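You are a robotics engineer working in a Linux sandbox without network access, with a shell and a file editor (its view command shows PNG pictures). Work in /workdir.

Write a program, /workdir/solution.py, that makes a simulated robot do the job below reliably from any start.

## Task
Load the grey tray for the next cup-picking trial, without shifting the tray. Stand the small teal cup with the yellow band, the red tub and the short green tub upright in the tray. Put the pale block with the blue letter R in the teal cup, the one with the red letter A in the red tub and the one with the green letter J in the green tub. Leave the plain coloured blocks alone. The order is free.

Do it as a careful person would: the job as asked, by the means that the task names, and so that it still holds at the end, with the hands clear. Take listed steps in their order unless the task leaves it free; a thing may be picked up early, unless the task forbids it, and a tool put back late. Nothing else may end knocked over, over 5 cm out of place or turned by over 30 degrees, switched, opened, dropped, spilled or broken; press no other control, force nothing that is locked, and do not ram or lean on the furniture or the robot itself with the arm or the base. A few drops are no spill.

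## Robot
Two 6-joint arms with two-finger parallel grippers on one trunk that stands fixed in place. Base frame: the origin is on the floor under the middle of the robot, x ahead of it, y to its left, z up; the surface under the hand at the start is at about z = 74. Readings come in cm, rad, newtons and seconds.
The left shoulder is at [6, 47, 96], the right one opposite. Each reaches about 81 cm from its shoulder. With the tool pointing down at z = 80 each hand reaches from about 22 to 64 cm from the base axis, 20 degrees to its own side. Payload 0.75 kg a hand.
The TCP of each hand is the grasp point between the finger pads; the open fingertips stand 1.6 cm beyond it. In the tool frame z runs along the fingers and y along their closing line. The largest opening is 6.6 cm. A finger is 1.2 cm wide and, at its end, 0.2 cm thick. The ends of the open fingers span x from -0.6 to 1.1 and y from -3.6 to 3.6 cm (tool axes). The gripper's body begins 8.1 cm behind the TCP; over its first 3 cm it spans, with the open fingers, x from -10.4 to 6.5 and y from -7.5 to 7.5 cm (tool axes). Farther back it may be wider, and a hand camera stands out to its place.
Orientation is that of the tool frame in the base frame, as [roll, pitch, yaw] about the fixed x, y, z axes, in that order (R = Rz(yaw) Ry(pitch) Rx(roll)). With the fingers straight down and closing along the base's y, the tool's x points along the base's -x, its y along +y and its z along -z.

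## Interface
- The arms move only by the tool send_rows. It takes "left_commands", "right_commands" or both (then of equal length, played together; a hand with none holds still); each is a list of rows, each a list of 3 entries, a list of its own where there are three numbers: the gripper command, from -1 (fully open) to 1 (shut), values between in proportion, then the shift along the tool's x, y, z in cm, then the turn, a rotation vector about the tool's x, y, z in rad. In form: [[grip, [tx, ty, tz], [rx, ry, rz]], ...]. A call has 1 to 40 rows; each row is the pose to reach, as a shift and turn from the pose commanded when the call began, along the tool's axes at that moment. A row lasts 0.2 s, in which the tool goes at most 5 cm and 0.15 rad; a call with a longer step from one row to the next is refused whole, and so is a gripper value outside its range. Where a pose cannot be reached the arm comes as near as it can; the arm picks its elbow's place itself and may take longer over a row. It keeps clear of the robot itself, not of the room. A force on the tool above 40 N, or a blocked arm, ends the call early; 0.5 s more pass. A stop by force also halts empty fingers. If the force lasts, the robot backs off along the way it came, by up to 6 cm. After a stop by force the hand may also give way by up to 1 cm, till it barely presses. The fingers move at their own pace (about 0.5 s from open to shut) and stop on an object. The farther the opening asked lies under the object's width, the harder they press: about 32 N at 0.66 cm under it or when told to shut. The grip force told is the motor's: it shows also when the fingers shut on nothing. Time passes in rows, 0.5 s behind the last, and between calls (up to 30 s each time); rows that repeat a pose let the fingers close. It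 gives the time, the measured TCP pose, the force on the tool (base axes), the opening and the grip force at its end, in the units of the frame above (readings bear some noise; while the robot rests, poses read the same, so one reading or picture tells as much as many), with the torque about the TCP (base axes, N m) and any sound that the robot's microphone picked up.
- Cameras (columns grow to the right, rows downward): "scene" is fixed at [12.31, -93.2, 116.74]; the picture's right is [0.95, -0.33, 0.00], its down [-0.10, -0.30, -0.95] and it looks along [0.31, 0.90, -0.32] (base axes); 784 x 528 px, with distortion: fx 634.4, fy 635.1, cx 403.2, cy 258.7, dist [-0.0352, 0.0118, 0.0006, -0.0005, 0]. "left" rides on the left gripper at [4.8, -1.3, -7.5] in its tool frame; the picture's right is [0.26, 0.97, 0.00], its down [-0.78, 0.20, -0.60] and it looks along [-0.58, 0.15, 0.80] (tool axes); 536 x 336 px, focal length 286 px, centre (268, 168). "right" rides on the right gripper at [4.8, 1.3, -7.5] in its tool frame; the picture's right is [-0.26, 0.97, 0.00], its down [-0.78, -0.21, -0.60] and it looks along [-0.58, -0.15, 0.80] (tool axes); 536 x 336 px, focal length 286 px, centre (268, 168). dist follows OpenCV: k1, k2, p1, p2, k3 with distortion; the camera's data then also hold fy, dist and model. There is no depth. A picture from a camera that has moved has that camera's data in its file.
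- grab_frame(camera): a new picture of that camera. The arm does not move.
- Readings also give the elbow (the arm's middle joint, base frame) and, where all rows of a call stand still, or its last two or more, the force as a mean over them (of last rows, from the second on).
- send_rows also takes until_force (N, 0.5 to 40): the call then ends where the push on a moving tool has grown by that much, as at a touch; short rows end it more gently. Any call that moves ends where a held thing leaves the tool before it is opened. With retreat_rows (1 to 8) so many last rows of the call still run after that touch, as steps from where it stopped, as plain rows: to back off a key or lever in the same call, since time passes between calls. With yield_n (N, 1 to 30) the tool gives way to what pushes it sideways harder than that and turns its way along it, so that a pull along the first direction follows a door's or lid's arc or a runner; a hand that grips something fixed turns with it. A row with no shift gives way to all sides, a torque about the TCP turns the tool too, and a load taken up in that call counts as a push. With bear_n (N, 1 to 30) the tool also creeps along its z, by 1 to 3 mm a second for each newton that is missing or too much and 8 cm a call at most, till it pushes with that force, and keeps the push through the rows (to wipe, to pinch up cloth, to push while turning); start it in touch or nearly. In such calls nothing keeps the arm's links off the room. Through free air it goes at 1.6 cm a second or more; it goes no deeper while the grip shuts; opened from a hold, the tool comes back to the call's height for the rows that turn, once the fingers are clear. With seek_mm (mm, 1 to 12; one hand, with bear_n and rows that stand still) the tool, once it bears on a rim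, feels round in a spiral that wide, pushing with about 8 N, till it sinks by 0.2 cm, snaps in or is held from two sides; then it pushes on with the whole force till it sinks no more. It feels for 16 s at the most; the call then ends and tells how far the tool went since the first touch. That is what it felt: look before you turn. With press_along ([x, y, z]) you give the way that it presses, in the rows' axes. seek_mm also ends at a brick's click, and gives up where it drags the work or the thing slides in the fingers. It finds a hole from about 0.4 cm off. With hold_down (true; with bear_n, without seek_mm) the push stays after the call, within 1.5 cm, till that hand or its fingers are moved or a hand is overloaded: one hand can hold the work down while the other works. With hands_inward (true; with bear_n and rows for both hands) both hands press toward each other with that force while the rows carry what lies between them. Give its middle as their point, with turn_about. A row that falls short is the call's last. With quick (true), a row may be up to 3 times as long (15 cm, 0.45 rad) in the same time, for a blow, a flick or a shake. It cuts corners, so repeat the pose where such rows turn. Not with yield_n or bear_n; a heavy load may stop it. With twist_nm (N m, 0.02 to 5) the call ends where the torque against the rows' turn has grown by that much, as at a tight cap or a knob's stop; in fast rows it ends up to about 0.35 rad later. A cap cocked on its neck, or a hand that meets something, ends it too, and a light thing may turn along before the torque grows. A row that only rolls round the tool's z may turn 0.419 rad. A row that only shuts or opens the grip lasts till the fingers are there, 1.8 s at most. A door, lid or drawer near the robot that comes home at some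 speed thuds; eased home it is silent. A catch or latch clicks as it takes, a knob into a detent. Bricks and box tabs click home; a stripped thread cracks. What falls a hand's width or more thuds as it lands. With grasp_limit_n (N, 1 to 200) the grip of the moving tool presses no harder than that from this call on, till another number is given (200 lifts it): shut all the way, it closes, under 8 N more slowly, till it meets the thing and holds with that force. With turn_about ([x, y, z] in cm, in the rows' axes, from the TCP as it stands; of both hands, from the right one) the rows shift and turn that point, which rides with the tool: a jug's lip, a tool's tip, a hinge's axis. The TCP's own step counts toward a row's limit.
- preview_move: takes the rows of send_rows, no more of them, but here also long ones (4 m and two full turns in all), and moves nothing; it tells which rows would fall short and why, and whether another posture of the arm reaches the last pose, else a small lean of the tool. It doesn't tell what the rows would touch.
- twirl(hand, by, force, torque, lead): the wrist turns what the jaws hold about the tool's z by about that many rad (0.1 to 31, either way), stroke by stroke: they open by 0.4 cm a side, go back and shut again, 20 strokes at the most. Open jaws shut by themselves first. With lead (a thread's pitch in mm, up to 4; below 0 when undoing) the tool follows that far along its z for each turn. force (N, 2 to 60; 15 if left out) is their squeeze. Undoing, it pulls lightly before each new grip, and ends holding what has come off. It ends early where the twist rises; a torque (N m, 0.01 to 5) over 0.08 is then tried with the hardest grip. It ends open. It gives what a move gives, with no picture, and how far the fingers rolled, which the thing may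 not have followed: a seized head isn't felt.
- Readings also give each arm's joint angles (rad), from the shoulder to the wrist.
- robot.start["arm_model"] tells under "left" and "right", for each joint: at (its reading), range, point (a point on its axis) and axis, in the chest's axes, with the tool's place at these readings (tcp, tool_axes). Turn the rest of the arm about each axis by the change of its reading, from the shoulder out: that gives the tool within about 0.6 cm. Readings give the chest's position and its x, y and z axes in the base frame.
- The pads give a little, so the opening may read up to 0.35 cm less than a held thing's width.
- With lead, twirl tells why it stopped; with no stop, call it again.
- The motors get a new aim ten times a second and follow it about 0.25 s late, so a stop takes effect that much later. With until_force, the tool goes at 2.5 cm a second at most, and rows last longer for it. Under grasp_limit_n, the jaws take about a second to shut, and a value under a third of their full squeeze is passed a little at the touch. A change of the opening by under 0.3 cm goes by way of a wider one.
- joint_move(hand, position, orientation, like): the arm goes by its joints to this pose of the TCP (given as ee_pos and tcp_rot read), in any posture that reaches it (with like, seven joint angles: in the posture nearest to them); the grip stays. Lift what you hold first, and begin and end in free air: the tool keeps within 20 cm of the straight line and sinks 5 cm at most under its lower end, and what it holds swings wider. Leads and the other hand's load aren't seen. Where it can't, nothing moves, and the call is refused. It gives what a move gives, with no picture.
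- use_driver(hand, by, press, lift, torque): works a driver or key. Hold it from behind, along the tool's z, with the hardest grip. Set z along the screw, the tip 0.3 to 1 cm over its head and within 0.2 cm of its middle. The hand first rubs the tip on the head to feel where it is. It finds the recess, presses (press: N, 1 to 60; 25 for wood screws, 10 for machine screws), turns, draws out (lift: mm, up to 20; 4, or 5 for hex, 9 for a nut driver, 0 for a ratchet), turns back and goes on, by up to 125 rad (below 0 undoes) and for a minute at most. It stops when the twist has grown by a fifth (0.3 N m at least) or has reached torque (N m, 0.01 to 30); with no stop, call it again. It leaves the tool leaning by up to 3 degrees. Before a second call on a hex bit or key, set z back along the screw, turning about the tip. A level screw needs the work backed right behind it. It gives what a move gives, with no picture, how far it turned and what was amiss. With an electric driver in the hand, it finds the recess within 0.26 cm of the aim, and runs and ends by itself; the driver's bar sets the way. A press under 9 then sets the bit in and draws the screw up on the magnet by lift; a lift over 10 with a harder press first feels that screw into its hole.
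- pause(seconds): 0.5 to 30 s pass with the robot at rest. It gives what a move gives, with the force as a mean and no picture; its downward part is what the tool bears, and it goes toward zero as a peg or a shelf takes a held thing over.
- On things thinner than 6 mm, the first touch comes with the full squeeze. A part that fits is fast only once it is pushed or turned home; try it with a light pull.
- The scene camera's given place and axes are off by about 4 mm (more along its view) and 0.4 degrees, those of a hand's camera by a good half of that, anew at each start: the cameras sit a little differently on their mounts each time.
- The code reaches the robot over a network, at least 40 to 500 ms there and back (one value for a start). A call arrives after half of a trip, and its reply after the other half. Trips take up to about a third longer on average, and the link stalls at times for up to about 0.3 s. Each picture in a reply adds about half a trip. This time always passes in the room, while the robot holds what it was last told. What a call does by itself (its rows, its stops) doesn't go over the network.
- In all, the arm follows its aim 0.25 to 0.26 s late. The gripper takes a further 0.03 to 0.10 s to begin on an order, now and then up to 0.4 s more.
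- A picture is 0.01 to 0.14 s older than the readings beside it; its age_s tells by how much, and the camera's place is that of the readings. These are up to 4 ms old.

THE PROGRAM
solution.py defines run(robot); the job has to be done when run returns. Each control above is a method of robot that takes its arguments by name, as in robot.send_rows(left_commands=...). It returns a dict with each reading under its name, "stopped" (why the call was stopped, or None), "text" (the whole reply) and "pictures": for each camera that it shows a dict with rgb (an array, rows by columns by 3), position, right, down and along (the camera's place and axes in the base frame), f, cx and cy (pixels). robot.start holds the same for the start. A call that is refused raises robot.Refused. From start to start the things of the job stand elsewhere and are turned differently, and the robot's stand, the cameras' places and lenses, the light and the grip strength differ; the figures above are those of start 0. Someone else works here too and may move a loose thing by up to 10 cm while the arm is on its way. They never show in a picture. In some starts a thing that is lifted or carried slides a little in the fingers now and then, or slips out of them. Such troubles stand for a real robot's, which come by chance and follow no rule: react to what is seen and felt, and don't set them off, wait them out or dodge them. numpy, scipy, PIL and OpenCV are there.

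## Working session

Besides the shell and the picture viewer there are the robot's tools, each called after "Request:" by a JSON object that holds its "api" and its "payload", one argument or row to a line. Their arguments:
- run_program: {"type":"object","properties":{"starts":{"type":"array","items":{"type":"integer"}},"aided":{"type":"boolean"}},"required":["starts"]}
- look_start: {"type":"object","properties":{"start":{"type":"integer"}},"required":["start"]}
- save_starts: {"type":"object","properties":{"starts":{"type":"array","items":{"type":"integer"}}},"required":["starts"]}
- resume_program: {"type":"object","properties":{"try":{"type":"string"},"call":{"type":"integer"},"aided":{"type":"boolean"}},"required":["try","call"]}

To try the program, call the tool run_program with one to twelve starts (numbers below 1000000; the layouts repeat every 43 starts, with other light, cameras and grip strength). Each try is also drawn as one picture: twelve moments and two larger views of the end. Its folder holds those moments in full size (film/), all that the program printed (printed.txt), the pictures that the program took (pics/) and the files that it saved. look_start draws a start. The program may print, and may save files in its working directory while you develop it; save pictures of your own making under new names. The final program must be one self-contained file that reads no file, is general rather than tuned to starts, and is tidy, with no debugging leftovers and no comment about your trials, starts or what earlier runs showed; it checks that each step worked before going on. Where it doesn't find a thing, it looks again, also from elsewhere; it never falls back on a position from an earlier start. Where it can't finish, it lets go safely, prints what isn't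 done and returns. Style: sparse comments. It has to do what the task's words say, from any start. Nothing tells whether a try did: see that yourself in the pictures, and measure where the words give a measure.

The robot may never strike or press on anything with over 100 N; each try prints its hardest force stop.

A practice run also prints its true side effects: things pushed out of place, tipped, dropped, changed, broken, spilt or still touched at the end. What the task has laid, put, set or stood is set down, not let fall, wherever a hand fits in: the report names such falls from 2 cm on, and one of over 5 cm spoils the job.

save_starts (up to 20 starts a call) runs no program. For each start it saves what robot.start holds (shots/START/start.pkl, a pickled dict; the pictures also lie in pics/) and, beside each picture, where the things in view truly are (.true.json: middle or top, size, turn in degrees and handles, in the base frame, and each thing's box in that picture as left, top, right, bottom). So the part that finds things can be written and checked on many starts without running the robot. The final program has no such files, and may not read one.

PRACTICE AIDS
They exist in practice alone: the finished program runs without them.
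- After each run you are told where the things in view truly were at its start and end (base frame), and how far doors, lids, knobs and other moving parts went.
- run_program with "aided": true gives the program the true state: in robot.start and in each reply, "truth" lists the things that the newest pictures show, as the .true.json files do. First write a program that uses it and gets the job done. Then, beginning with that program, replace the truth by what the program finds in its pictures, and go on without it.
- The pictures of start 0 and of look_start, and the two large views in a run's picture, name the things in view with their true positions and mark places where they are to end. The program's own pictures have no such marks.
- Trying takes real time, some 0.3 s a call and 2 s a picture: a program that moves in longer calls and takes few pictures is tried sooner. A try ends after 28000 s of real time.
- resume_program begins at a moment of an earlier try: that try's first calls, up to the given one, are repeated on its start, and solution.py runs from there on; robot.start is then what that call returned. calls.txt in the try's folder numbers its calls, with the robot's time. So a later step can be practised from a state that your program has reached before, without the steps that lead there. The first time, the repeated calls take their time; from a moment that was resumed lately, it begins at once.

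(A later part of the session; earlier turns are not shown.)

Request:
{"api": "run_program", "payload": {
  "starts": [16,61,44,45,46,47,49,50,51,53],
  "aided": true
}}

```text
start 16: the program ran to its end; ended at 304 s after 158 calls; force stops 0; side effects: none; picture: runs/015_start16/film.png
truly, at the start (base frame, cm): green bean tub middle [21.1, -40.8, 76.8], turned -75.0 degrees; grey tray top [49.9, -12.2, 74.3], turned 180.0 degrees; letter block middle [22.2, -17.6, 75.7], turned 137.0 degrees; small cup middle [49.4, -30.2, 78.0], turned 63.0 degrees; letter block middle [24.1, -29.6, 75.7], turned 102.0 degrees; red tomato tub middle [38.7, 11.4, 78.0], turned 2.0 degrees; letter block middle [20.8, -2.7, 75.7], turned -174.0 degrees; grey tray middle [49.9, -12.2, 75.7], turned 180.0 degrees; yellow wooden block middle [58.0, 9.0, 76.0], turned -76.0 degrees; blue wooden block middle [53.0, 20.0, 76.0], turned -93.0 degrees; foam windscreen middle [67.0, -31.7, 77.7], turned -26.0 degrees; green wooden block middle [47.0, 30.0, 76.0], turned -59.0 degrees; microphone middle [72.5, -34.4, 76.8], turned -26.0 degrees
truly, at the end (base frame, cm): green bean tub middle [49.3, -17.3, 77.2], turned -93.0 degrees; grey tray top [49.9, -12.2, 74.3], turned 180.0 degrees; letter block middle [49.9, -17.4, 76.6], turned 162.0 degrees; small cup middle [41.3, -17.7, 78.4], turned 83.0 degrees; letter block middle [41.6, -17.7, 76.6], turned -52.0 degrees; red tomato tub middle [41.5, -6.4, 78.4], turned 1.0 degrees; letter block middle [41.6, -6.5, 76.6], turned -55.0 degrees; yellow corn tub middle [48.0, 42.0, 76.8], turned -60.0 degrees; green wooden block middle [47.0, 30.0, 76.0], turned -59.0 degrees; sponge middle [47.0, 63.0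, 75.6]
truly, parts that move: microphone mute button slides from 0 (shut) to 2 (open) mm: -0 at the start, -0 to -0 on the way, -0 at the end
Done: the three cups stand in the tray, each with its block.

start 61: the program ran to its end; ended at 287 s after 162 calls; force stops 0; side effects: none; picture: runs/015_start61/film.png
truly, at the start (base frame, cm): green bean tub middle [22.2, -26.4, 76.8], turned -107.0 degrees; grey tray top [47.0, -11.0, 74.3], turned -90.0 degrees; letter block middle [21.7, -6.9, 75.7], turned 164.0 degrees; small cup middle [45.8, -46.9, 78.0], turned -88.0 degrees; letter block middle [27.7, -12.2, 75.7], turned 144.0 degrees; red tomato tub middle [40.9, 24.8, 78.0], turned -30.0 degrees; letter block middle [35.9, 11.2, 75.7], turned -157.0 degrees; grey tray middle [47.0, -11.0, 75.7], turned -90.0 degrees; yellow wooden block middle [58.0, 14.0, 76.0], turned -76.0 degrees; blue wooden block middle [53.0, 25.0, 76.0], turned -93.0 degrees; green wooden block middle [47.0, 35.0, 76.0], turned -59.0 degrees
truly, at the end (base frame, cm): green bean tub middle [41.4, -11.2, 77.2], turned -125.0 degrees; grey tray top [47.0, -11.0, 74.3], turned -90.0 degrees; letter block middle [41.1, -11.5, 76.6], turned 166.0 degrees; small cup middle [41.2, -19.6, 78.4], turned -53.0 degrees; letter block middle [41.6, -19.6, 76.6], turned 126.0 degrees; red tomato tub middle [41.3, -2.3, 78.4], turned -10.0 degrees; letter block middle [40.6, -2.1, 76.6], turned -105.0 degrees; yellow corn tub middle [48.0, 47.0, 76.8], turned -60.0 degrees; green wooden block middle [47.0, 35.0, 76.0], turned -59.0 degrees; blue wooden block middle [53.0, 25.0, 76.0], turned -93.0 degrees
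truly, parts that move: microphone mute button slides from 0 (shut) to 2 (open) mm: -0 at the start, -0 to -0 on the way, -0 at the end
Done: the three cups stand in the tray, each with its block.

start 44: the program ran to its end; ended at 279 s after 152 calls; force stops 0; side effects: none; picture: runs/015_start44/film.png
truly, at the start (base frame, cm): green bean tub middle [33.6, -32.2, 76.8], turned 131.0 degrees; grey tray top [47.0, -11.0, 74.3], turned -90.0 degrees; letter block middle [21.9, 2.0, 75.7], turned 163.0 degrees; small cup middle [47.4, -34.3, 78.0], turned -11.0 degrees; letter block middle [28.5, -14.9, 75.7], turned 83.0 degrees; red tomato tub middle [39.5, 19.8, 78.0], turned -133.0 degrees; letter block middle [23.8, 19.9, 75.7], turned -93.0 degrees; grey tray middle [47.0, -11.0, 75.7], turned -90.0 degrees; yellow wooden block middle [58.0, 14.0, 76.0], turned -76.0 degrees; blue wooden block middle [53.0, 25.0, 76.0], turned -93.0 degrees; foam windscreen middle [67.0, -26.7, 77.7], turned -26.0 degrees; green wooden block middle [47.0, 35.0, 76.0], turned -59.0 degrees
truly, at the end (base frame, cm): green bean tub middle [41.2, -19.5, 77.2], turned 137.0 degrees; grey tray top [47.0, -11.0, 74.3], turned -90.0 degrees; letter block middle [40.7, -19.7, 76.6], turned -136.0 degrees; small cup middle [52.8, -19.5, 78.4], turned 5.0 degrees; red tomato tub middle [41.5, -2.5, 78.4], turned -115.0 degrees; letter block middle [42.1, -2.6, 76.6], turned 72.0 degrees; yellow corn tub middle [48.0, 47.0, 76.8], turned -60.0 degrees; green wooden block middle [47.0, 35.0, 76.0], turned -59.0 degrees; sponge middle [47.0, 68.0, 75.6]; blue wooden block middle [53.0, 25.0, 76.0], turned -93.0 degrees; red wooden block middle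 [60.0, 35.0, 76.0], turned -90.0 degrees
truly, parts that move: microphone mute button slides from 0 (shut) to 2 (open) mm: -0 at the start, -0 to -0 on the way, -0 at the end
Done: the three cups stand in the tray, each with its block.

start 45: the program ran to its end; ended at 338 s after 155 calls; force stops 0; side effects: none; picture: runs/015_start45/film.png
truly, at the start (base frame, cm): green bean tub middle [25.5, -44.6, 76.8], turned -68.0 degrees; grey tray top [52.0, -16.0, 74.3], turned -90.0 degrees; letter block middle [26.5, -12.2, 75.7], turned -146.0 degrees; small cup middle [39.1, -44.0, 78.0], turned -60.0 degrees; letter block middle [35.7, -10.3, 75.7], turned -110.0 degrees; red tomato tub middle [54.2, 6.6, 78.0], turned -141.0 degrees; letter block middle [40.1, 7.9, 75.7], turned -149.0 degrees; yellow corn tub middle [53.0, 42.0, 76.8], turned -60.0 degrees; sponge middle [52.0, 63.0, 75.6]; green wooden block middle [52.0, 30.0, 76.0], turned -59.0 degrees; grey tray middle [52.0, -16.0, 75.7], turned -90.0 degrees; red wooden block middle [65.0, 30.0, 76.0], turned -90.0 degrees; blue wooden block middle [58.0, 20.0, 76.0], turned -93.0 degrees
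truly, at the end (base frame, cm): green bean tub middle [46.7, -24.6, 77.2], turned -32.0 degrees; grey tray top [52.0, -16.0, 74.3], turned -90.0 degrees; letter block middle [46.3, -25.1, 76.6], turned 145.0 degrees; small cup middle [46.5, -15.9, 78.4], turned -26.0 degrees; letter block middle [46.5, -16.2, 76.6], turned -60.0 degrees; red tomato tub middle [46.2, -7.9, 78.4], turned 163.0 degrees; letter block middle [46.1, -7.8, 76.6], turned 177.0 degrees; yellow corn tub middle [53.0, 42.0, 76.8], turned -60.0 degrees; green wooden block middle [52.0, 30.0, 76.0], turned -59.0 degrees; sponge middle [52.0, 63.0, 75.6]
truly, parts that move: microphone mute button slides from 0 (shut) to 2 (open) mm: -0 at the start, -0 to -0 on the way, -0 at the end
Done: the three cups stand in the tray, each with its block.

start 46: the program ran to its end; ended at 298 s after 157 calls; force stops 0; side effects: none; picture: runs/015_start46/film.png
truly, at the start (base frame, cm): green bean tub middle [45.5, -35.7, 76.8], turned -74.0 degrees; grey tray top [57.0, -11.0, 74.3], turned -90.0 degrees; letter block middle [27.9, -15.1, 75.7], turned -140.0 degrees; small cup middle [62.6, -33.5, 78.0], turned 63.0 degrees; letter block middle [26.6, -25.4, 75.7], turned 1.0 degrees; red tomato tub middle [48.6, 20.9, 78.0], turned 77.0 degrees; letter block middle [32.1, -1.9, 75.7], turned -164.0 degrees; grey tray middle [57.0, -11.0, 75.7], turned -90.0 degrees; yellow wooden block middle [68.0, 14.0, 76.0], turned -76.0 degrees; blue wooden block middle [63.0, 25.0, 76.0], turned -93.0 degrees
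truly, at the end (base frame, cm): green bean tub middle [51.6, -11.2, 77.2], turned -20.0 degrees; grey tray top [57.0, -11.0, 74.3], turned -90.0 degrees; letter block middle [51.9, -11.2, 76.6], turned 163.0 degrees; small cup middle [51.6, -19.4, 78.4], turned 83.0 degrees; red tomato tub middle [50.6, -2.5, 78.4], turned 18.0 degrees
truly, parts that move: microphone mute button slides from 0 (shut) to 2 (open) mm: -0 at the start, -0 to -0 on the way, -0 at the end
Done: the three cups stand in the tray, each with its block.

start 47: the program ran to its end; ended at 402 s after 228 calls; force stops 4, the hardest at 43 N; side effects: none; picture: runs/015_start47/film.png
truly, at the start (base frame, cm): green bean tub middle [33.8, -27.3, 76.8], turned -153.0 degrees; grey tray top [55.4, -5.2, 74.3], turned 180.0 degrees; letter block middle [29.1, -17.2, 75.7], turned -63.0 degrees; small cup middle [35.9, -43.8, 78.0], turned 160.0 degrees; letter block middle [22.8, -12.2, 75.7], turned 162.0 degrees; red tomato tub middle [45.1, 19.4, 78.0], turned -108.0 degrees; letter block middle [28.0, 15.1, 75.7], turned -95.0 degrees; grey tray middle [55.4, -5.2, 75.7], turned 180.0 degrees; yellow wooden block middle [58.0, 14.0, 76.0], turned -76.0 degrees; blue wooden block middle [53.0, 25.0, 76.0], turned -93.0 degrees; foam windscreen middle [67.0, -26.7, 77.7], turned -26.0 degrees; microphone middle [72.4, -29.5, 76.8], turned -26.0 degrees; green wooden block middle [47.0, 35.0, 76.0], turned -59.0 degrees
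truly, at the end (base frame, cm): green bean tub middle [55.2, -10.9, 77.2], turned -105.0 degrees; grey tray top [55.4, -5.2, 74.3], turned 180.0 degrees; letter block middle [55.2, -10.1, 76.6], turned -3.0 degrees; small cup middle [46.8, -10.8, 78.4], turned -159.0 degrees; red tomato tub middle [47.0, 0.5, 78.4], turned -129.0 degrees; letter block middle [46.8, 0.9, 76.6], turned -51.0 degrees; blue wooden block middle [53.0, 25.0, 76.0], turned -93.0 degrees
truly, parts that move: microphone mute button slides from 0 (shut) to 2 (open) mm: -0 at the start, -0 to -0 on the way, -0 at the end
Trying again: the block R did not drop
Trying again: the block J did not drop
Trying again: the right hand was stopped
Trying again: the right hand was stopped: stopped in row 4 (right hand): the force on the tool passed its limit at 40 N (the readings are from after the stop); the commanded pose is now the measured one
Trying again: the right hand was stopped: stopped in row 4 (right hand): the force on the tool passed its limit at 40 N (the readings are from after the stop); the commanded pose is now the measured one
Trying again: the right hand was stopped: stopped in row 3 (right hand): the force on the tool passed its limit at 40 N (the readings are from after the stop); the commanded pose is now the measured one
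Trying again: row 1 steps farther than a row can; nothing moved
Done: the three cups stand in the tray, each with its block.

start 49: the program ran to its end; ended at 346 s after 183 calls; force stops 0; side effects: none; picture: runs/015_start49/film.png
truly, at the start (base frame, cm): green bean tub middle [30.1, -46.0, 76.8], turned 24.0 degrees; grey tray top [47.5, -20.4, 74.3], turned 90.0 degrees; letter block middle [30.9, -23.8, 75.7], turned -120.0 degrees; small cup middle [41.7, -48.9, 78.0], turned 116.0 degrees; letter block middle [25.3, -16.1, 75.7], turned -132.0 degrees; red tomato tub middle [36.6, 17.0, 78.0], turned 65.0 degrees; letter block middle [24.5, -2.4, 75.7], turned -95.0 degrees; yellow corn tub middle [48.0, 42.0, 76.8], turned -60.0 degrees; sponge middle [47.0, 63.0, 75.6]; green wooden block middle [47.0, 30.0, 76.0], turned -59.0 degrees; red wooden block middle [60.0, 30.0, 76.0], turned -90.0 degrees; blue wooden block middle [53.0, 20.0, 76.0], turned -93.0 degrees
truly, at the end (base frame, cm): green bean tub middle [42.0, -20.3, 77.2], turned 60.0 degrees; grey tray top [47.5, -20.4, 74.3], turned 90.0 degrees; letter block middle [41.8, -20.5, 76.6], turned 127.0 degrees; small cup middle [52.8, -20.2, 78.4], turned 149.0 degrees; red tomato tub middle [41.9, -11.7, 78.4], turned -7.0 degrees; yellow corn tub middle [48.0, 42.0, 76.8], turned -60.0 degrees; green wooden block middle [47.0, 30.0, 76.0], turned -59.0 degrees; sponge middle [47.0, 63.0, 75.6]; grey tray middle [47.5, -20.4, 75.7], turned 90.0 degrees
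truly, parts that move: microphone mute button slides from 0 (shut) to 2 (open) mm: -0 at the start, -0 to -0 on the way, -0 at the end
Trying again: the block R did not drop
Done: the three cups stand in the tray, each with its block.

start 50: the program ran to its end; ended at 298 s after 160 calls; force stops 0; side effects: none; picture: runs/015_start50/film.png
truly, at the start (base frame, cm): green bean tub middle [22.6, -34.8, 76.8], turned 52.0 degrees; grey tray top [52.0, -11.0, 74.3], turned -90.0 degrees; letter block middle [25.0, 1.4, 75.7], turned -91.0 degrees; small cup middle [35.0, -40.9, 78.0], turned -78.0 degrees; letter block middle [24.9, -19.0, 75.7], turned -120.0 degrees; red tomato tub middle [43.5, 11.2, 78.0], turned -102.0 degrees; letter block middle [30.0, 8.0, 75.7], turned -63.0 degrees; grey tray middle [52.0, -11.0, 75.7], turned -90.0 degrees; yellow wooden block middle [63.0, 14.0, 76.0], turned -76.0 degrees; blue wooden block middle [58.0, 25.0, 76.0], turned -93.0 degrees
truly, at the end (base frame, cm): green bean tub middle [46.7, -11.1, 77.2], turned 34.0 degrees; grey tray top [52.0, -11.0, 74.3], turned -90.0 degrees; letter block middle [47.2, -11.4, 76.6], turned 72.0 degrees; small cup middle [46.7, -19.5, 78.4], turned -61.0 degrees; red tomato tub middle [46.6, -2.8, 78.4], turned -102.0 degrees; letter block middle [46.2, -2.4, 76.6], turned -32.0 degrees
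truly, parts that move: microphone mute button slides from 0 (shut) to 2 (open) mm: -0 at the start, -0 to -0 on the way, -0 at the end; yellow pole clamp slides from -547 (shut) to 514 (open) mm: -0 at the start, -0 to -0 on the way, -0 at the end
Done: the three cups stand in the tray, each with its block.

start 51: the program ran to its end; ended at 302 s after 165 calls; force stops 0; side effects: none; picture: runs/015_start51/film.png
truly, at the start (base frame, cm): green bean tub middle [25.4, -29.1, 76.8], turned -59.0 degrees; grey tray top [52.0, -16.0, 74.3], turned -90.0 degrees; letter block middle [34.4, -5.4, 75.7], turned 150.0 degrees; small cup middle [58.3, -50.0, 78.0], turned -20.0 degrees; letter block middle [31.2, -11.5, 75.7], turned -159.0 degrees; red tomato tub middle [38.6, 12.8, 78.0], turned -116.0 degrees; letter block middle [22.4, -5.0, 75.7], turned 80.0 degrees; grey tray middle [52.0, -16.0, 75.7], turned -90.0 degrees; foam windscreen middle [72.0, -31.7, 77.7], turned -26.0 degrees; microphone middle [77.4, -34.5, 76.8], turned -26.0 degrees; yellow wooden block middle [63.0, 9.0, 76.0], turned -76.0 degrees; blue wooden block middle [58.0, 20.0, 76.0], turned -93.0 degrees; microphone mute button middle [80.6, -36.0, 78.3], slid to -0.0 (shut 0.0, open 0.2)
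truly, at the end (base frame, cm): green bean tub middle [46.7, -15.8, 77.2], turned -57.0 degrees; grey tray top [52.0, -16.0, 74.3], turned -90.0 degrees; letter block middle [46.3, -16.2, 76.6], turned 126.0 degrees; small cup middle [46.5, -24.4, 78.4], turned 19.0 degrees; red tomato tub middle [57.3, -7.6, 78.4], turned -131.0 degrees; letter block middle [56.8, -7.4, 76.6], turned -145.0 degrees; green wooden block middle [52.0, 30.0, 76.0], turned -59.0 degrees
truly, parts that move: microphone mute button slides from 0 (shut) to 2 (open) mm: -0 at the start, -0 to -0 on the way, -0 at the end
Done: the three cups stand in the tray, each with its block.

start 53: the program ran to its end; ended at 303 s after 159 calls; force stops 0; side effects: none; picture: runs/015_start53/film.png
truly, at the start (base frame, cm): green bean tub middle [33.7, -45.2, 76.8], turned -112.0 degrees; grey tray top [52.0, -16.0, 74.3], turned -90.0 degrees; letter block middle [27.3, -22.7, 75.7], turned -146.0 degrees; small cup middle [57.8, -43.0, 78.0], turned 118.0 degrees; letter block middle [36.6, -11.4, 75.7], turned -10.0 degrees; red tomato tub middle [40.0, 9.9, 78.0], turned -41.0 degrees; letter block middle [25.8, -7.6, 75.7], turned 67.0 degrees; grey tray middle [52.0, -16.0, 75.7], turned -90.0 degrees; yellow wooden block middle [63.0, 9.0, 76.0], turned -76.0 degrees; blue wooden block middle [58.0, 20.0, 76.0], turned -93.0 degrees
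truly, at the end (base frame, cm): green bean tub middle [46.4, -24.9, 77.2], turned -57.0 degrees; grey tray top [52.0, -16.0, 74.3], turned -90.0 degrees; letter block middle [46.8, -24.7, 76.6], turned 144.0 degrees; small cup middle [46.5, -16.2, 78.4], turned 157.0 degrees; red tomato tub middle [57.3, -16.4, 78.4], turned -79.0 degrees; letter block middle [57.4, -16.9, 76.6], turned 93.0 degrees; green wooden block middle [52.0, 30.0, 76.0], turned -59.0 degrees
truly, parts that move: microphone mute button slides from 0 (shut) to 2 (open) mm: -0 at the start, -0 to -0 on the way, -0 at the end
Trying again: the block J is not where it was
Done: the three cups stand in the tray, each with its block.
```

```bash
cd /workdir; ls; ls dev dev/src; wc -l dev/src/*.py solution.py; cat dev/build.sh dev/tr.sh
```

```text
dev
pics
runs
shots
solution.py
src
start0
dev:
anchor.py
ba.py
ba2.py
build.sh
common.py
data.py
dbg.py
e1.py
e10.py
e11.py
e12.py
e13.py
e14.py
e15.py
e16.py
e17.py
e18.py
e19.py
e2.py
e20.py
e21.py
e22.py
e23.py
e24.py
e25.py
e26.py
e27.py
e3.py
e4.py
e5.py
e6.py
e7.py
e8.py
e9.py
ed.py
inhand.py
kin.py
kin2.py
tools_dump.py
tr.sh
v.py
x1.py
x2.py
x3.py
 1128 solution.py
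 1128 total
#!/bin/bash
# build.sh [extra file]: joins the parts into ../solution.py
cd /workdir/src; cat [a-y]_*.py "$@" > ../solution.py
#!/bin/bash
# tr.sh run start : the short trace
grep -E '>>|MISSED|saw|force|blocked|left the' /workdir/runs/$1_start$2/trace.txt | cut -c1-170ls: cannot access 'dev/src': No such file or directory
wc: 'dev/src/*.py': No such file or directory
```

```bash
cd /workdir/dev; cat src/a_head.py src/b_arm.py
```

```text
cat: src/a_head.py: No such file or directory
cat: src/b_arm.py: No such file or directory
```

```bash
cd /workdir/dev; cat src/g_job.py
```

```text
cat: src/g_job.py: No such file or directory
```

```bash
cd /workdir/src; wc -l *.py; cat a_head.py b_arm.py
```

```text
   71 a_head.py
  157 b_arm.py
  141 c_view.py
  173 d_things.py
   87 e_table.py
  148 f_plan.py
  295 g_job.py
 1072 total
"""Stand three cups in the grey tray, each with its letter block inside. Lengths in cm, angles in rad."""
from collections import namedtuple
from functools import cached_property
from itertools import product

import cv2
import numpy as np
from scipy import ndimage
from scipy.optimize import least_squares
from scipy.spatial.distance import cdist
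from scipy.spatial.transform import Rotation

TABLE = 74.0
LOOK_Z, TRAVEL_Z = 86.0, 87.5
PLATFORM = 18.0, 83.0  # front edge and top of what the arms stand on
EASY = 3.0  # the cost up to which a move is made without weighing others
MAX_GAP = 6.6
UP = np.array([0.0, 0, 1, 0, 0, 0])
WORK_AREA = np.array([[14.0, -62.0], [76.0, 42.0]])
WOOD = np.array([200.0, 168.0, 112.0])
DOWN = np.diag([-1.0, 1.0, -1.0])


class Trouble(Exception):
    """A step did not go as planned."""


def rot(axis, angle):
    """Rotation matrices about axis 0, 1 or 2."""
    angle = np.asarray(angle, float)
    i, j = (axis + 1) % 3, (axis + 2) % 3
    R = np.zeros(angle.shape + (3, 3))
    R[..., axis, axis] = 1
    R[..., i, i] = R[..., j, j] = np.cos(angle)
    R[..., j, i], R[..., i, j] = np.sin(angle), -np.sin(angle)
    return R


def wrap(angle):
    return (angle + np.pi) % (2 * np.pi) - np.pi


def frame(pose):
    """Place and axes of the tool for poses (x, y, z, heading, lean, side lean)."""
    pose = np.asarray(pose, float)
    return pose[..., :3], rot(2, pose[..., 3]) @ rot(1, -pose[..., 4]) @ rot(0, pose[..., 5]) @ DOWN


def ramp(value, low, high):
    return np.clip((value - low) / (high - low), 0, 1)


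def apart(first, second):
    return np.linalg.norm(first[..., :2] - second[..., :2], axis=-1)


def grid(*axes):
    return np.stack(np.meshgrid(*axes, indexing="ij"), -1).reshape(-1, len(axes)).astype(float)


def ring(radius, z, count):
    turn = np.arange(count) * 2 * np.pi / count
    return np.stack([radius * np.cos(turn), radius * np.sin(turn), np.full(count, z)], -1)


def outline(half_x, half_y, z, count, span=1.0):
    """Points on the four sides of a rectangle."""
    along = np.linspace(-span, span, count)
    return np.r_[grid([-half_x, half_x], along * half_y, [z]), grid(along * half_x, [-half_y, half_y], [z])]


class Arm:
    """One arm: kinematics, the errors of its readings, and moves that allow for sag and friction."""

    PLAY = np.array([0.002, 0.015, 0.006, 0.002, 0.0025, 0.004])
    LOW = np.array([-2.9, -1.4, 0.33, -2.6, 0.2, -2.85])
    HIGH = np.array([2.9, 1.38, 2.8, 2.6, 2.08, 2.85])

    def __init__(self, robot, name):
        self.robot, self.name, self.side = robot, name, 1 if name == "left" else -1
        model = robot.start["arm_model"][name]
        points = np.array([model["point"][k] for k in (1, 3, 5)] + [model["tcp"]])
        self.shoulder = points[0] + robot.start["chest position"]
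        self.links = np.linalg.norm(np.diff(points, axis=0), axis=1)
        self.errors = np.zeros(15)
        self.balance = np.ones(3)
        self.play = np.zeros(6)
        self.opening = MAX_GAP
        self.read(robot.start)
        p, R = self.forward(self.joints)
        eye, axes = camera_frame(robot.start["pictures"][name])
        self.mount = R.T @ (eye - p), R.T @ axes

    def forward(self, q):
        upper, fore, hand = self.links
        swing, elbow = rot(2, q[..., 0]), rot(1, q[..., 1] + q[..., 2])
        wrist = upper * (swing @ rot(1, q[..., 1]))[..., 2] + fore * (swing @ elbow)[..., 2]
        R = swing @ elbow @ rot(2, q[..., 3]) @ rot(1, q[..., 4]) @ rot(2, q[..., 5])
        return self.shoulder + wrist + hand * R[..., 2], R

    def inverse(self, p, R, least_bend=0.0):
        upper, fore, hand = self.links
        w = p - hand * R[..., 2] - self.shoulder
        swing = np.arctan2(w[..., 1], w[..., 0])
        bend = np.arccos(np.clip(((w * w).sum(-1) - upper ** 2 - fore ** 2) / (2 * upper * fore), -1, 1))
        bend = np.maximum(bend, least_bend)
        lift = np.arctan2(np.hypot(w[..., 0], w[..., 1]), w[..., 2])
        lift = lift - np.arctan2(fore * np.sin(bend), upper + fore * np.cos(bend))
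        M = rot(1, -lift - bend) @ rot(2, -swing) @ R
        return np.stack([swing, lift, bend, np.arctan2(M[..., 1, 2], M[..., 0, 2]),
                         np.arccos(np.clip(M[..., 2, 2], -1, 1)), np.arctan2(M[..., 2, 1], -M[..., 2, 0])], -1)

    def tool(self, q):
        """Where the tool truly is at these joint readings."""
        p, R = self.forward(q + self.errors[:6])
        return p + self.errors[6:9], R

    def camera(self, q):
        p, R = self.tool(q)
        twist = Rotation.from_rotvec(self.errors[12:]).as_matrix()
        return p + R @ (self.mount[0] + self.errors[9:12]), R @ twist @ self.mount[1]

    def joints_for(self, poses):
        p, R = frame(poses)
        return self.inverse(p - self.errors[6:9], R, self.LOW[2] - 0.03) - self.errors[:6]

    def strain(self, poses):
        """A cost that grows toward the joints' limits and the robot's own body, and is endless beyond them."""
        q = self.joints_for(poses)
        room = np.minimum(q - self.LOW, self.HIGH - q).min(-1)
        cost = 3 * ramp(room, 0.35, 0) ** 2 + 0.1 * q[..., 5] ** 2 + ramp(poses[..., 0], 22, 18)
        return np.where((room > 0) & (poses[..., 0] > 17) & (np.abs(poses[..., 1]) < 62), cost, np.inf)

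    def bearing(self, xy):
        return np.arctan2(xy[..., 1] - self.shoulder[1], xy[..., 0] - self.shoulder[0])

    def unwound(self, poses):
        """The same poses, each heading counted from the way the arm points."""
        poses = np.array(poses, float)
        bearing = self.bearing(poses)
        poses[..., 3] = bearing + wrap(poses[..., 3] - bearing)
        return poses

    @property
    def pose(self):
        p, R = self.tool(self.joints)
        heading, pitch, side = Rotation.from_matrix(R @ DOWN).as_euler("ZYX")
        return self.unwound([*p, heading, -pitch, side])

    def read(self, reply):
        R = Rotation.from_euler("xyz", reply[self.name + "_tcp_rot"]).as_matrix()
        self.joints = self.inverse(np.array(reply[self.name + "_ee_pos"], float), R)
        self.gap = reply[self.name + "_finger_gap"]

    @staticmethod
    def sag(q):
        upper, fore = np.sin(q[..., 1]), np.sin(q[..., 1] + q[..., 2])
        lag = np.zeros(q.shape)
        lag[..., 1], lag[..., 2] = -0.020 * upper - 0.0125 * fore, -0.0073 * fore
        return lag

    def send(self, path, **options):
        """Play joint readings as rows, each joint led by its sag and by the play of its friction."""
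        play, last, aims = self.play, self.joints, []
        for q in path:
            play = np.clip(play + 6 * (q - last), -self.PLAY, self.PLAY)
            aims.append(q + self.sag(q) + play)
            last = q
        p0, R0 = self.forward(self.joints + self.sag(self.joints) + self.play)
        p, R = self.forward(np.array(aims))
        turns = Rotation.from_matrix(R0.T @ R).as_rotvec()
        grip = float(np.clip(1 - 2 * self.opening / MAX_GAP, -1, 1))
        rows = [[grip, shift.tolist(), turn.tolist()] for shift, turn in zip((p - p0) @ R0, turns)]
        reply = self.robot.send_rows(**{self.name + "_commands": rows}, **options)
        self.read(reply)
        self.play = np.clip(aims[-1] - self.joints - self.sag(self.joints), -self.PLAY, self.PLAY)
        if reply["stopped"] and "measured one" in reply["stopped"]:
            self.play = -self.sag(self.joints)
        return reply["stopped"]

    def move(self, *poses, speed=3.5, retries=0):
        """Go through the poses in straight lines, at a speed in cm a row. Friction alone can stop it: hence retries."""
        knots = np.array([self.pose] + [self.unwound(pose) for pose in poses])
        steps = np.diff(knots, axis=0)
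        rows = np.maximum(np.linalg.norm(steps[:, :3], axis=1) / speed, np.linalg.norm(steps[:, 3:], axis=1) / 0.11)
        marks = np.r_[0, np.cumsum(rows + 1e-6)]
        count = int(np.ceil(marks[-1])) + 2
        pace = np.minimum(np.minimum(np.arange(1, count + 1), np.arange(count, 0, -1)), 3.0)
        along = np.cumsum(pace) / pace.sum() * marks[-1]
        path = self.joints_for(np.stack([np.interp(along, marks, knot) for knot in knots.T], -1))
        path = np.r_[path, path[-1:]]
        while len(path):
            stopped = self.send(path[:30])
            if not stopped:
                path = path[30:]
            elif "force" in stopped and retries:
                retries -= 1
                path = path[np.linalg.norm(path - self.joints, axis=1).argmin():]
            else:
                raise Trouble(f"the {self.name} hand was stopped: {stopped}")

    def settle(self, pose, tolerance=0.15, tries=3):
        """Work off what sag and friction have left over. Returns the miss that remains."""
        miss = np.linalg.norm((self.pose - pose)[:3])
        for _ in range(tries):
            if miss < tolerance:
                break
            if self.send([self.joints_for(pose)] * 2):
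                raise Trouble(f"the {self.name} hand was stopped")
            miss = np.linalg.norm((self.pose - pose)[:3])
        return miss

    def grip(self, opening, rows=3):
        self.opening = opening
        self.send([self.joints] * rows)

    def approach(self, pose, speed):
        """Go level to above the pose, then straight down."""
        self.move(pose + UP * max(self.pose[2] - pose[2], 0), pose, speed=speed, retries=int(speed > 1))

    def travel(self, pose):
        """Go to the pose with the fingertips above everything on the table."""
        here, height = self.pose, min(max(self.pose[2], pose[2], TRAVEL_Z), TRAVEL_Z + 2)
        rise, sink = here + UP * max(height - here[2], 0), pose + UP * max(height - pose[2], 0)
        near = np.linalg.norm((here - pose)[:2]) < 6 and here[2] > LOOK_Z - 1
        self.move(*([pose] if near else [rise, sink, pose]), retries=3)
```

```bash
cd /workdir/src; cat g_job.py
```

```text
SURVEY = {
    "left": [(25, 5, 104, -0.3, -0.2, -0.2), (29, 21, 105, -0.3, -0.4, 0), (36, 26, 96, 0.4, -0.2, 0.2),
             (39, 12, 101, -0.5, -0.2, -0.2), (45, 13, 94, -0.6, 0.1, 0), (39, 6, 99, -2.4, -0.3, 0.2),
             (35, 26, 101, -1.8, -0.3, 0.1)],
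    "right": [(30, -42, 105, 0.1, -0.4, 0.1), (47, -35, 101, -0.3, -0.3, 0), (37, -29, 95, -0.5, -0.2, 0),
              (31, -17, 105, 0.3, -0.4, 0.2), (51, -28, 96, 0.8, 0, -0.1), (45, -18, 101, 2.4, -0.3, -0.1),
              (25, -46, 103, 1.5, -0.3, 0)],
}
CLOSE, STEEP, WIDE, HIGH = np.array([[-3.0, 0, 8.5], [-0.5, 0, 9.5], [-8, 0, 20], [-12, 0, 25]])


class Job:
    def __init__(self, robot):
        self.robot = robot
        self.arms = [Arm(robot, "left"), Arm(robot, "right")]
        self.table = Table()
        self.planner = Planner(self.arms, self.table)
        self.hold = None
        self.charted = False

    def park(self, arm):
        home = np.array([28, 44 * arm.side, 104, 0, 0, 0], float)
        if np.linalg.norm((arm.pose - home)[:3]) > 3:
            arm.travel(home)

    def use(self, arm):
        self.park(self.arms[arm is self.arms[0]])

    def tour(self, arm, jitter=0.0):
        """Views of one arm's side of the table."""
        self.use(arm)
        arm.opening = MAX_GAP
        for pose in SURVEY[arm.name]:
            arm.travel(pose + jitter * np.array([0, arm.side, -1, 0.15, 0.02, 0]))
            yield View(arm)

    def survey(self, jitter):
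        views = [view for arm in self.arms for view in self.tour(arm, jitter)]
        if not all(arm.errors.any() for arm in self.arms):
            ties = calibrate(self.arms, views)
            print("   ties", ties)
        self.table.chart(views)
        self.charted = True

    def view(self, arm):
        """A view with what the hand holds gauged and then masked out."""
        view, hold = View(arm), self.hold
        if hold:
            hold.gauge(view)
            p, R = frame(arm.pose)
            view.hide(hold.place[:3] + hold.thing.corners() @ (R @ DOWN @ rot(1, hold.lean)).T)
        return view

    def look(self, arm, wanted):
        return self.table.observe(self.view(arm), wanted, self.hold and self.hold.thing)

    def face(self, arm, place, heading, lean, offset):
        pose = vantage(arm, place, heading, lean, offset)
        if pose is not None:
            self.use(arm)
            arm.opening = MAX_GAP
            arm.travel(pose)
        return pose is not None

    def look_from(self, arm, thing, heading, lean, offset):
        return self.face(arm, thing.place, heading, lean, offset) and self.look(arm, thing)

    def nearer(self, place):
        return min(self.arms, key=lambda arm: apart(place, arm.shoulder))

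    def find_again(self, thing, arm=None):
        """Look for a thing from above its last place, from several sides."""
        first, second = arm or self.nearer(thing.place), self.nearer(thing.place)
        for arm, turn in ((first, 0), (second, 1.0), (second, -1.0)):
            if self.look_from(arm, thing, arm.bearing(thing.place) + turn, -0.15, WIDE):
                return True
        thing.place = None
        return False

    def check_tray(self, arm):
        """Make sure that the tray and the cups in it stand where they were."""
        tray = self.table.tray
        for turn in (0, 0.8):
            if self.face(arm, tray.place, arm.bearing(tray.place) + turn * arm.side, -0.15, HIGH):
                view = View(arm)
                place, fit = tray.search([view], lambda places: TABLE, tray.place, 12.5)
                print("   tray check", place - tray.place, fit)
                self.table.observe(view)
                if fit > tray.SURE and apart(place, tray.place) < 1.5 and abs(np.sin(place[3] - tray.place[3])) < 0.1:
                    return
        self.charted = False
        raise Trouble("the tray is not where it was")

    def pick(self, hold):
        arm, thing, planned = hold.arm, hold.thing, hold.thing.place
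        seen = self.look_from(arm, thing, hold.pick, hold.lean, CLOSE)
        for rise, speed in ((thing.bite + 1.5, 2.5), (0, 1.0)):
            if not seen:
                self.find_again(thing, arm)
            if not seen or apart(thing.place, planned) > 1.2:
                raise Trouble(f"the {thing.name} is not where it was")
            headings = hold.headings()
            pose = hold.poses(thing.place, headings[np.abs(wrap(headings - hold.pick)).argmin()])
            arm.opening = hold.grip.opening
            arm.approach(pose + rise * UP, speed)
            if rise:
                seen = self.look(arm, thing)
        if arm.settle(pose, 0.2) > 0.6:
            raise Trouble(f"the hand does not get down to the {thing.name}")
        arm.grip(0, 2)
        if not thing.GAPS[0] < arm.gap < thing.GAPS[1]:
            arm.grip(hold.grip.opening)
            raise Trouble(f"the fingers missed the {thing.name}")
        p, R = frame(arm.pose)
        hold.offset[::2] = ((thing.place[:3] - p) @ R)[::2]
        self.hold = hold

    def carry(self, goal, heading, hover):
        """Take the held thing to above the goal, as low as what stands on the way allows."""
        hold, posts = self.hold, self.table.posts(self.hold.thing)
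        arm, thing, start = hold.arm, hold.thing, hold.place
        way = goal[:2] - start[:2]
        t = np.linspace(0, 1, int(np.linalg.norm(way)) + 4)
        headings = start[3] + t * (arm.unwound(hold.poses(goal, heading))[3] - start[3])
        routes = []
        for bow in (0, 4, -4, 8, -8):
            xy = start[:2] + t[:, None] * way + bow * np.sin(np.pi * t)[:, None] * [-way[1], way[0]] / (np.linalg.norm(way) + 1)
            xy[1:-1, 0] = np.maximum(xy[1:-1, 0], PLATFORM[0] + 5.5)
            over = cdist(xy, posts[:, :2]) - posts[:, 3] < thing.RADIUS + 1.5
            z = np.maximum((over * posts[:, 2]).max(1), TABLE + 3.5) + thing.height + 1.5
            if xy[-1, 0] < PLATFORM[0] + thing.RADIUS + 1 and hold.cup:
                z[-1] = PLATFORM[1] + thing.height + 1.5
            hand = in_base(hold.poses(np.c_[xy, z], headings), hand_points(arm.gap))
            z += np.maximum(1.2 - clearance(hand, posts), 0) * 2.5
            z[-1] = max(z[-1], goal[2] + hover)
            z = (z - 0.8 * cdist(xy, xy)).max(1)
            poses = hold.poses(np.c_[xy, z], headings)
            routes.append((z.mean() + 0.15 * abs(bow) + np.minimum(arm.strain(poses), 30).mean(), poses))
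        poses = min(routes, key=lambda route: route[0])[1]
        arm.move(poses[0], speed=1.5, retries=1)
        self.check_hold()
        arm.settle(poses[0], 0.6, 1)
        arm.move(*poses[1:], speed=2.5, retries=2)
        self.check_hold()

    def check_hold(self):
        if self.hold.arm.gap < self.hold.thing.GAPS[0]:
            raise Trouble(f"the {self.hold.thing.name} slipped out")

    def withdraw(self):
        hold, self.hold = self.hold, None
        hold.arm.move(hold.arm.pose + (hold.thing.bite + 2.5) * UP, speed=1.2, retries=1)

    def set_down(self, goal, heading):
        """Stand the held thing on the goal."""
        hold, arm = self.hold, self.hold.arm
        self.carry(goal, heading, 3.0)
        self.look(arm, None)
        pose = hold.poses(goal, heading)
        arm.move(pose + 1.5 * UP, speed=1.5)
        arm.settle(pose + 1.5 * UP, 0.4, 1)
        arm.move(pose - 0.2 * UP, speed=0.5)
        hold.thing.place = np.r_[goal[:3], heading]
        arm.grip(arm.gap + 1.6)
        self.withdraw()
        if not self.look_from(arm, hold.thing, heading, max(hold.lean - 0.15, 0), CLOSE):
            self.find_again(hold.thing, arm)

    def aim(self, hold):
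        """Bring the block next to its cup's mouth, where it does not hide the rim, and locate the cup from there."""
        arm, block, cup = hold.arm, hold.thing, hold.cup
        for _ in range(3):
            planned = cup.place
            cost, _, hold.put = hold.best(cup.mouth()[None], HEADINGS, self.table.posts(block, cup), 3.8)
            if not np.isfinite(cost) or abs(hold.lean) > 0.45 or arm.gap > 3.7:
                break
            self.carry(cup.mouth()[:3] - 4 * arm.side * rot(2, hold.put)[:, 1], hold.put, block.height + 1.5)
            if not self.look(arm, cup):
                break
            if apart(cup.place, planned) < 1.5:
                return hold.poses(cup.mouth(), hold.put)
        raise Trouble(f"the {block.name} could not be brought over the {cup.name}")

    def drop_in(self, hold):
        """Lower the held block into its cup as far as the fingers fit, and let go."""
        arm, block, cup = hold.arm, hold.thing, hold.cup
        pose = self.aim(hold)
        arm.approach(pose + (block.height + 0.8) * UP, 1.5)
        arm.settle(pose + (block.height + 0.8) * UP)
        arm.move(pose, speed=0.8)
        if arm.settle(pose, 0.3, 1) > 0.7:
            raise Trouble(f"the {block.name} does not go in")
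        self.check_hold()
        place, fit = cup.refine([self.view(arm)], cup.place)
        print("   cup check", place - cup.place, fit, arm.gap)
        if fit < 0.15:
            raise Trouble(f"the {cup.name} is not where it was")
        # The fingers narrow again before they rise, or they could lift the cup from within.
        arm.grip(arm.gap + 0.45)
        arm.grip(2.4)
        if arm.gap > block.GAPS[0]:
            arm.grip(0)
            raise Trouble(f"the {block.name} did not drop")
        block.inside = True
        self.withdraw()
        if not self.look_from(arm, cup, hold.put, -0.15, STEEP):
            self.find_again(cup, arm)

    def recover(self):
        """After trouble: put back what is still held, raise the hand, and see where the things are."""
        hold = self.hold
        if hold and hold.arm.gap >= hold.thing.GAPS[0]:
            self.set_down(hold.thing.place, hold.pick)
        elif hold:
            hold.thing.place = np.r_[hold.place[:2], hold.thing.place[2:]]
        lost, self.hold = self.hold, None
        for arm in self.arms:
            if arm.pose[2] < LOOK_Z - 1:
                arm.move(arm.pose + (LOOK_Z - arm.pose[2]) * UP, speed=1.5, retries=1)
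        for thing in (lost and lost.thing, hold and hold.cup):
            if thing and thing.place is not None:
                self.find_again(thing, hold.arm)

    def unfinished(self):
        return [cup for cup in self.table.cups if not (self.table.in_tray(cup) and cup.block.inside)]

    def step(self):
        plans = []
        for cup in self.unfinished():
            if cup.place is not None and (cup.block.inside or cup.block.place is not None):
                plans.append(self.planner.next_move(cup))
                if plans[-1][0] < EASY:
                    break
        cost, hold = min(plans, key=lambda plan: plan[0], default=(np.inf, None))
        if not np.isfinite(cost):
            self.charted = False
            raise Trouble("nothing that is left to do is in sight and in reach")
        print("plan", hold.thing.name, hold.arm.name, round(cost, 2), hold.lean, hold.offset[1], hold.goal, hold.pick, hold.put)
        if self.table.tray.contains(hold.goal) and not hold.cup:
            self.check_tray(hold.arm)
        self.pick(hold)
        if hold.cup:
            self.drop_in(hold)
        else:
            hold.thing.relays += 1
            self.set_down(hold.goal, hold.put)

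    def inspect(self):
        """A last look at the tray and into each cup."""
        self.check_tray(self.nearer(self.table.tray.place))
        for cup in self.table.cups:
            arm = self.nearer(cup.place)
            if not self.look_from(arm, cup, arm.bearing(cup.place), -0.15, STEEP):
                self.find_again(cup)

    def work(self):
        surveys = 0
        for _ in range(30):
            try:
                self.recover()
                if not self.charted:
                    if surveys == 4:
                        return
                    surveys += 1
                    self.survey(surveys - 1)
                if self.unfinished():
                    self.step()
                else:
                    self.inspect()
                    if not self.unfinished():
                        return
            except (Trouble, self.robot.Refused) as trouble:
                print("Trying again:", trouble)

    def finish(self):
        for action in (self.recover, lambda: self.park(self.arms[0]), lambda: self.park(self.arms[1])):
            try:
                action()
            except (Trouble, self.robot.Refused) as trouble:
                print("While clearing the hands:", trouble)
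        for cup in self.unfinished():
            if not self.table.in_tray(cup):
                print(f"Not done: the {cup.name} does not stand in the tray.")
            if not cup.block.inside:
                print(f"Not done: the {cup.block.name} is not in the {cup.name}.")
        if not self.unfinished():
            print("Done: the three cups stand in the tray, each with its block.")


def run(robot):
    job = Job(robot)
    job.work()
    job.finish()
```

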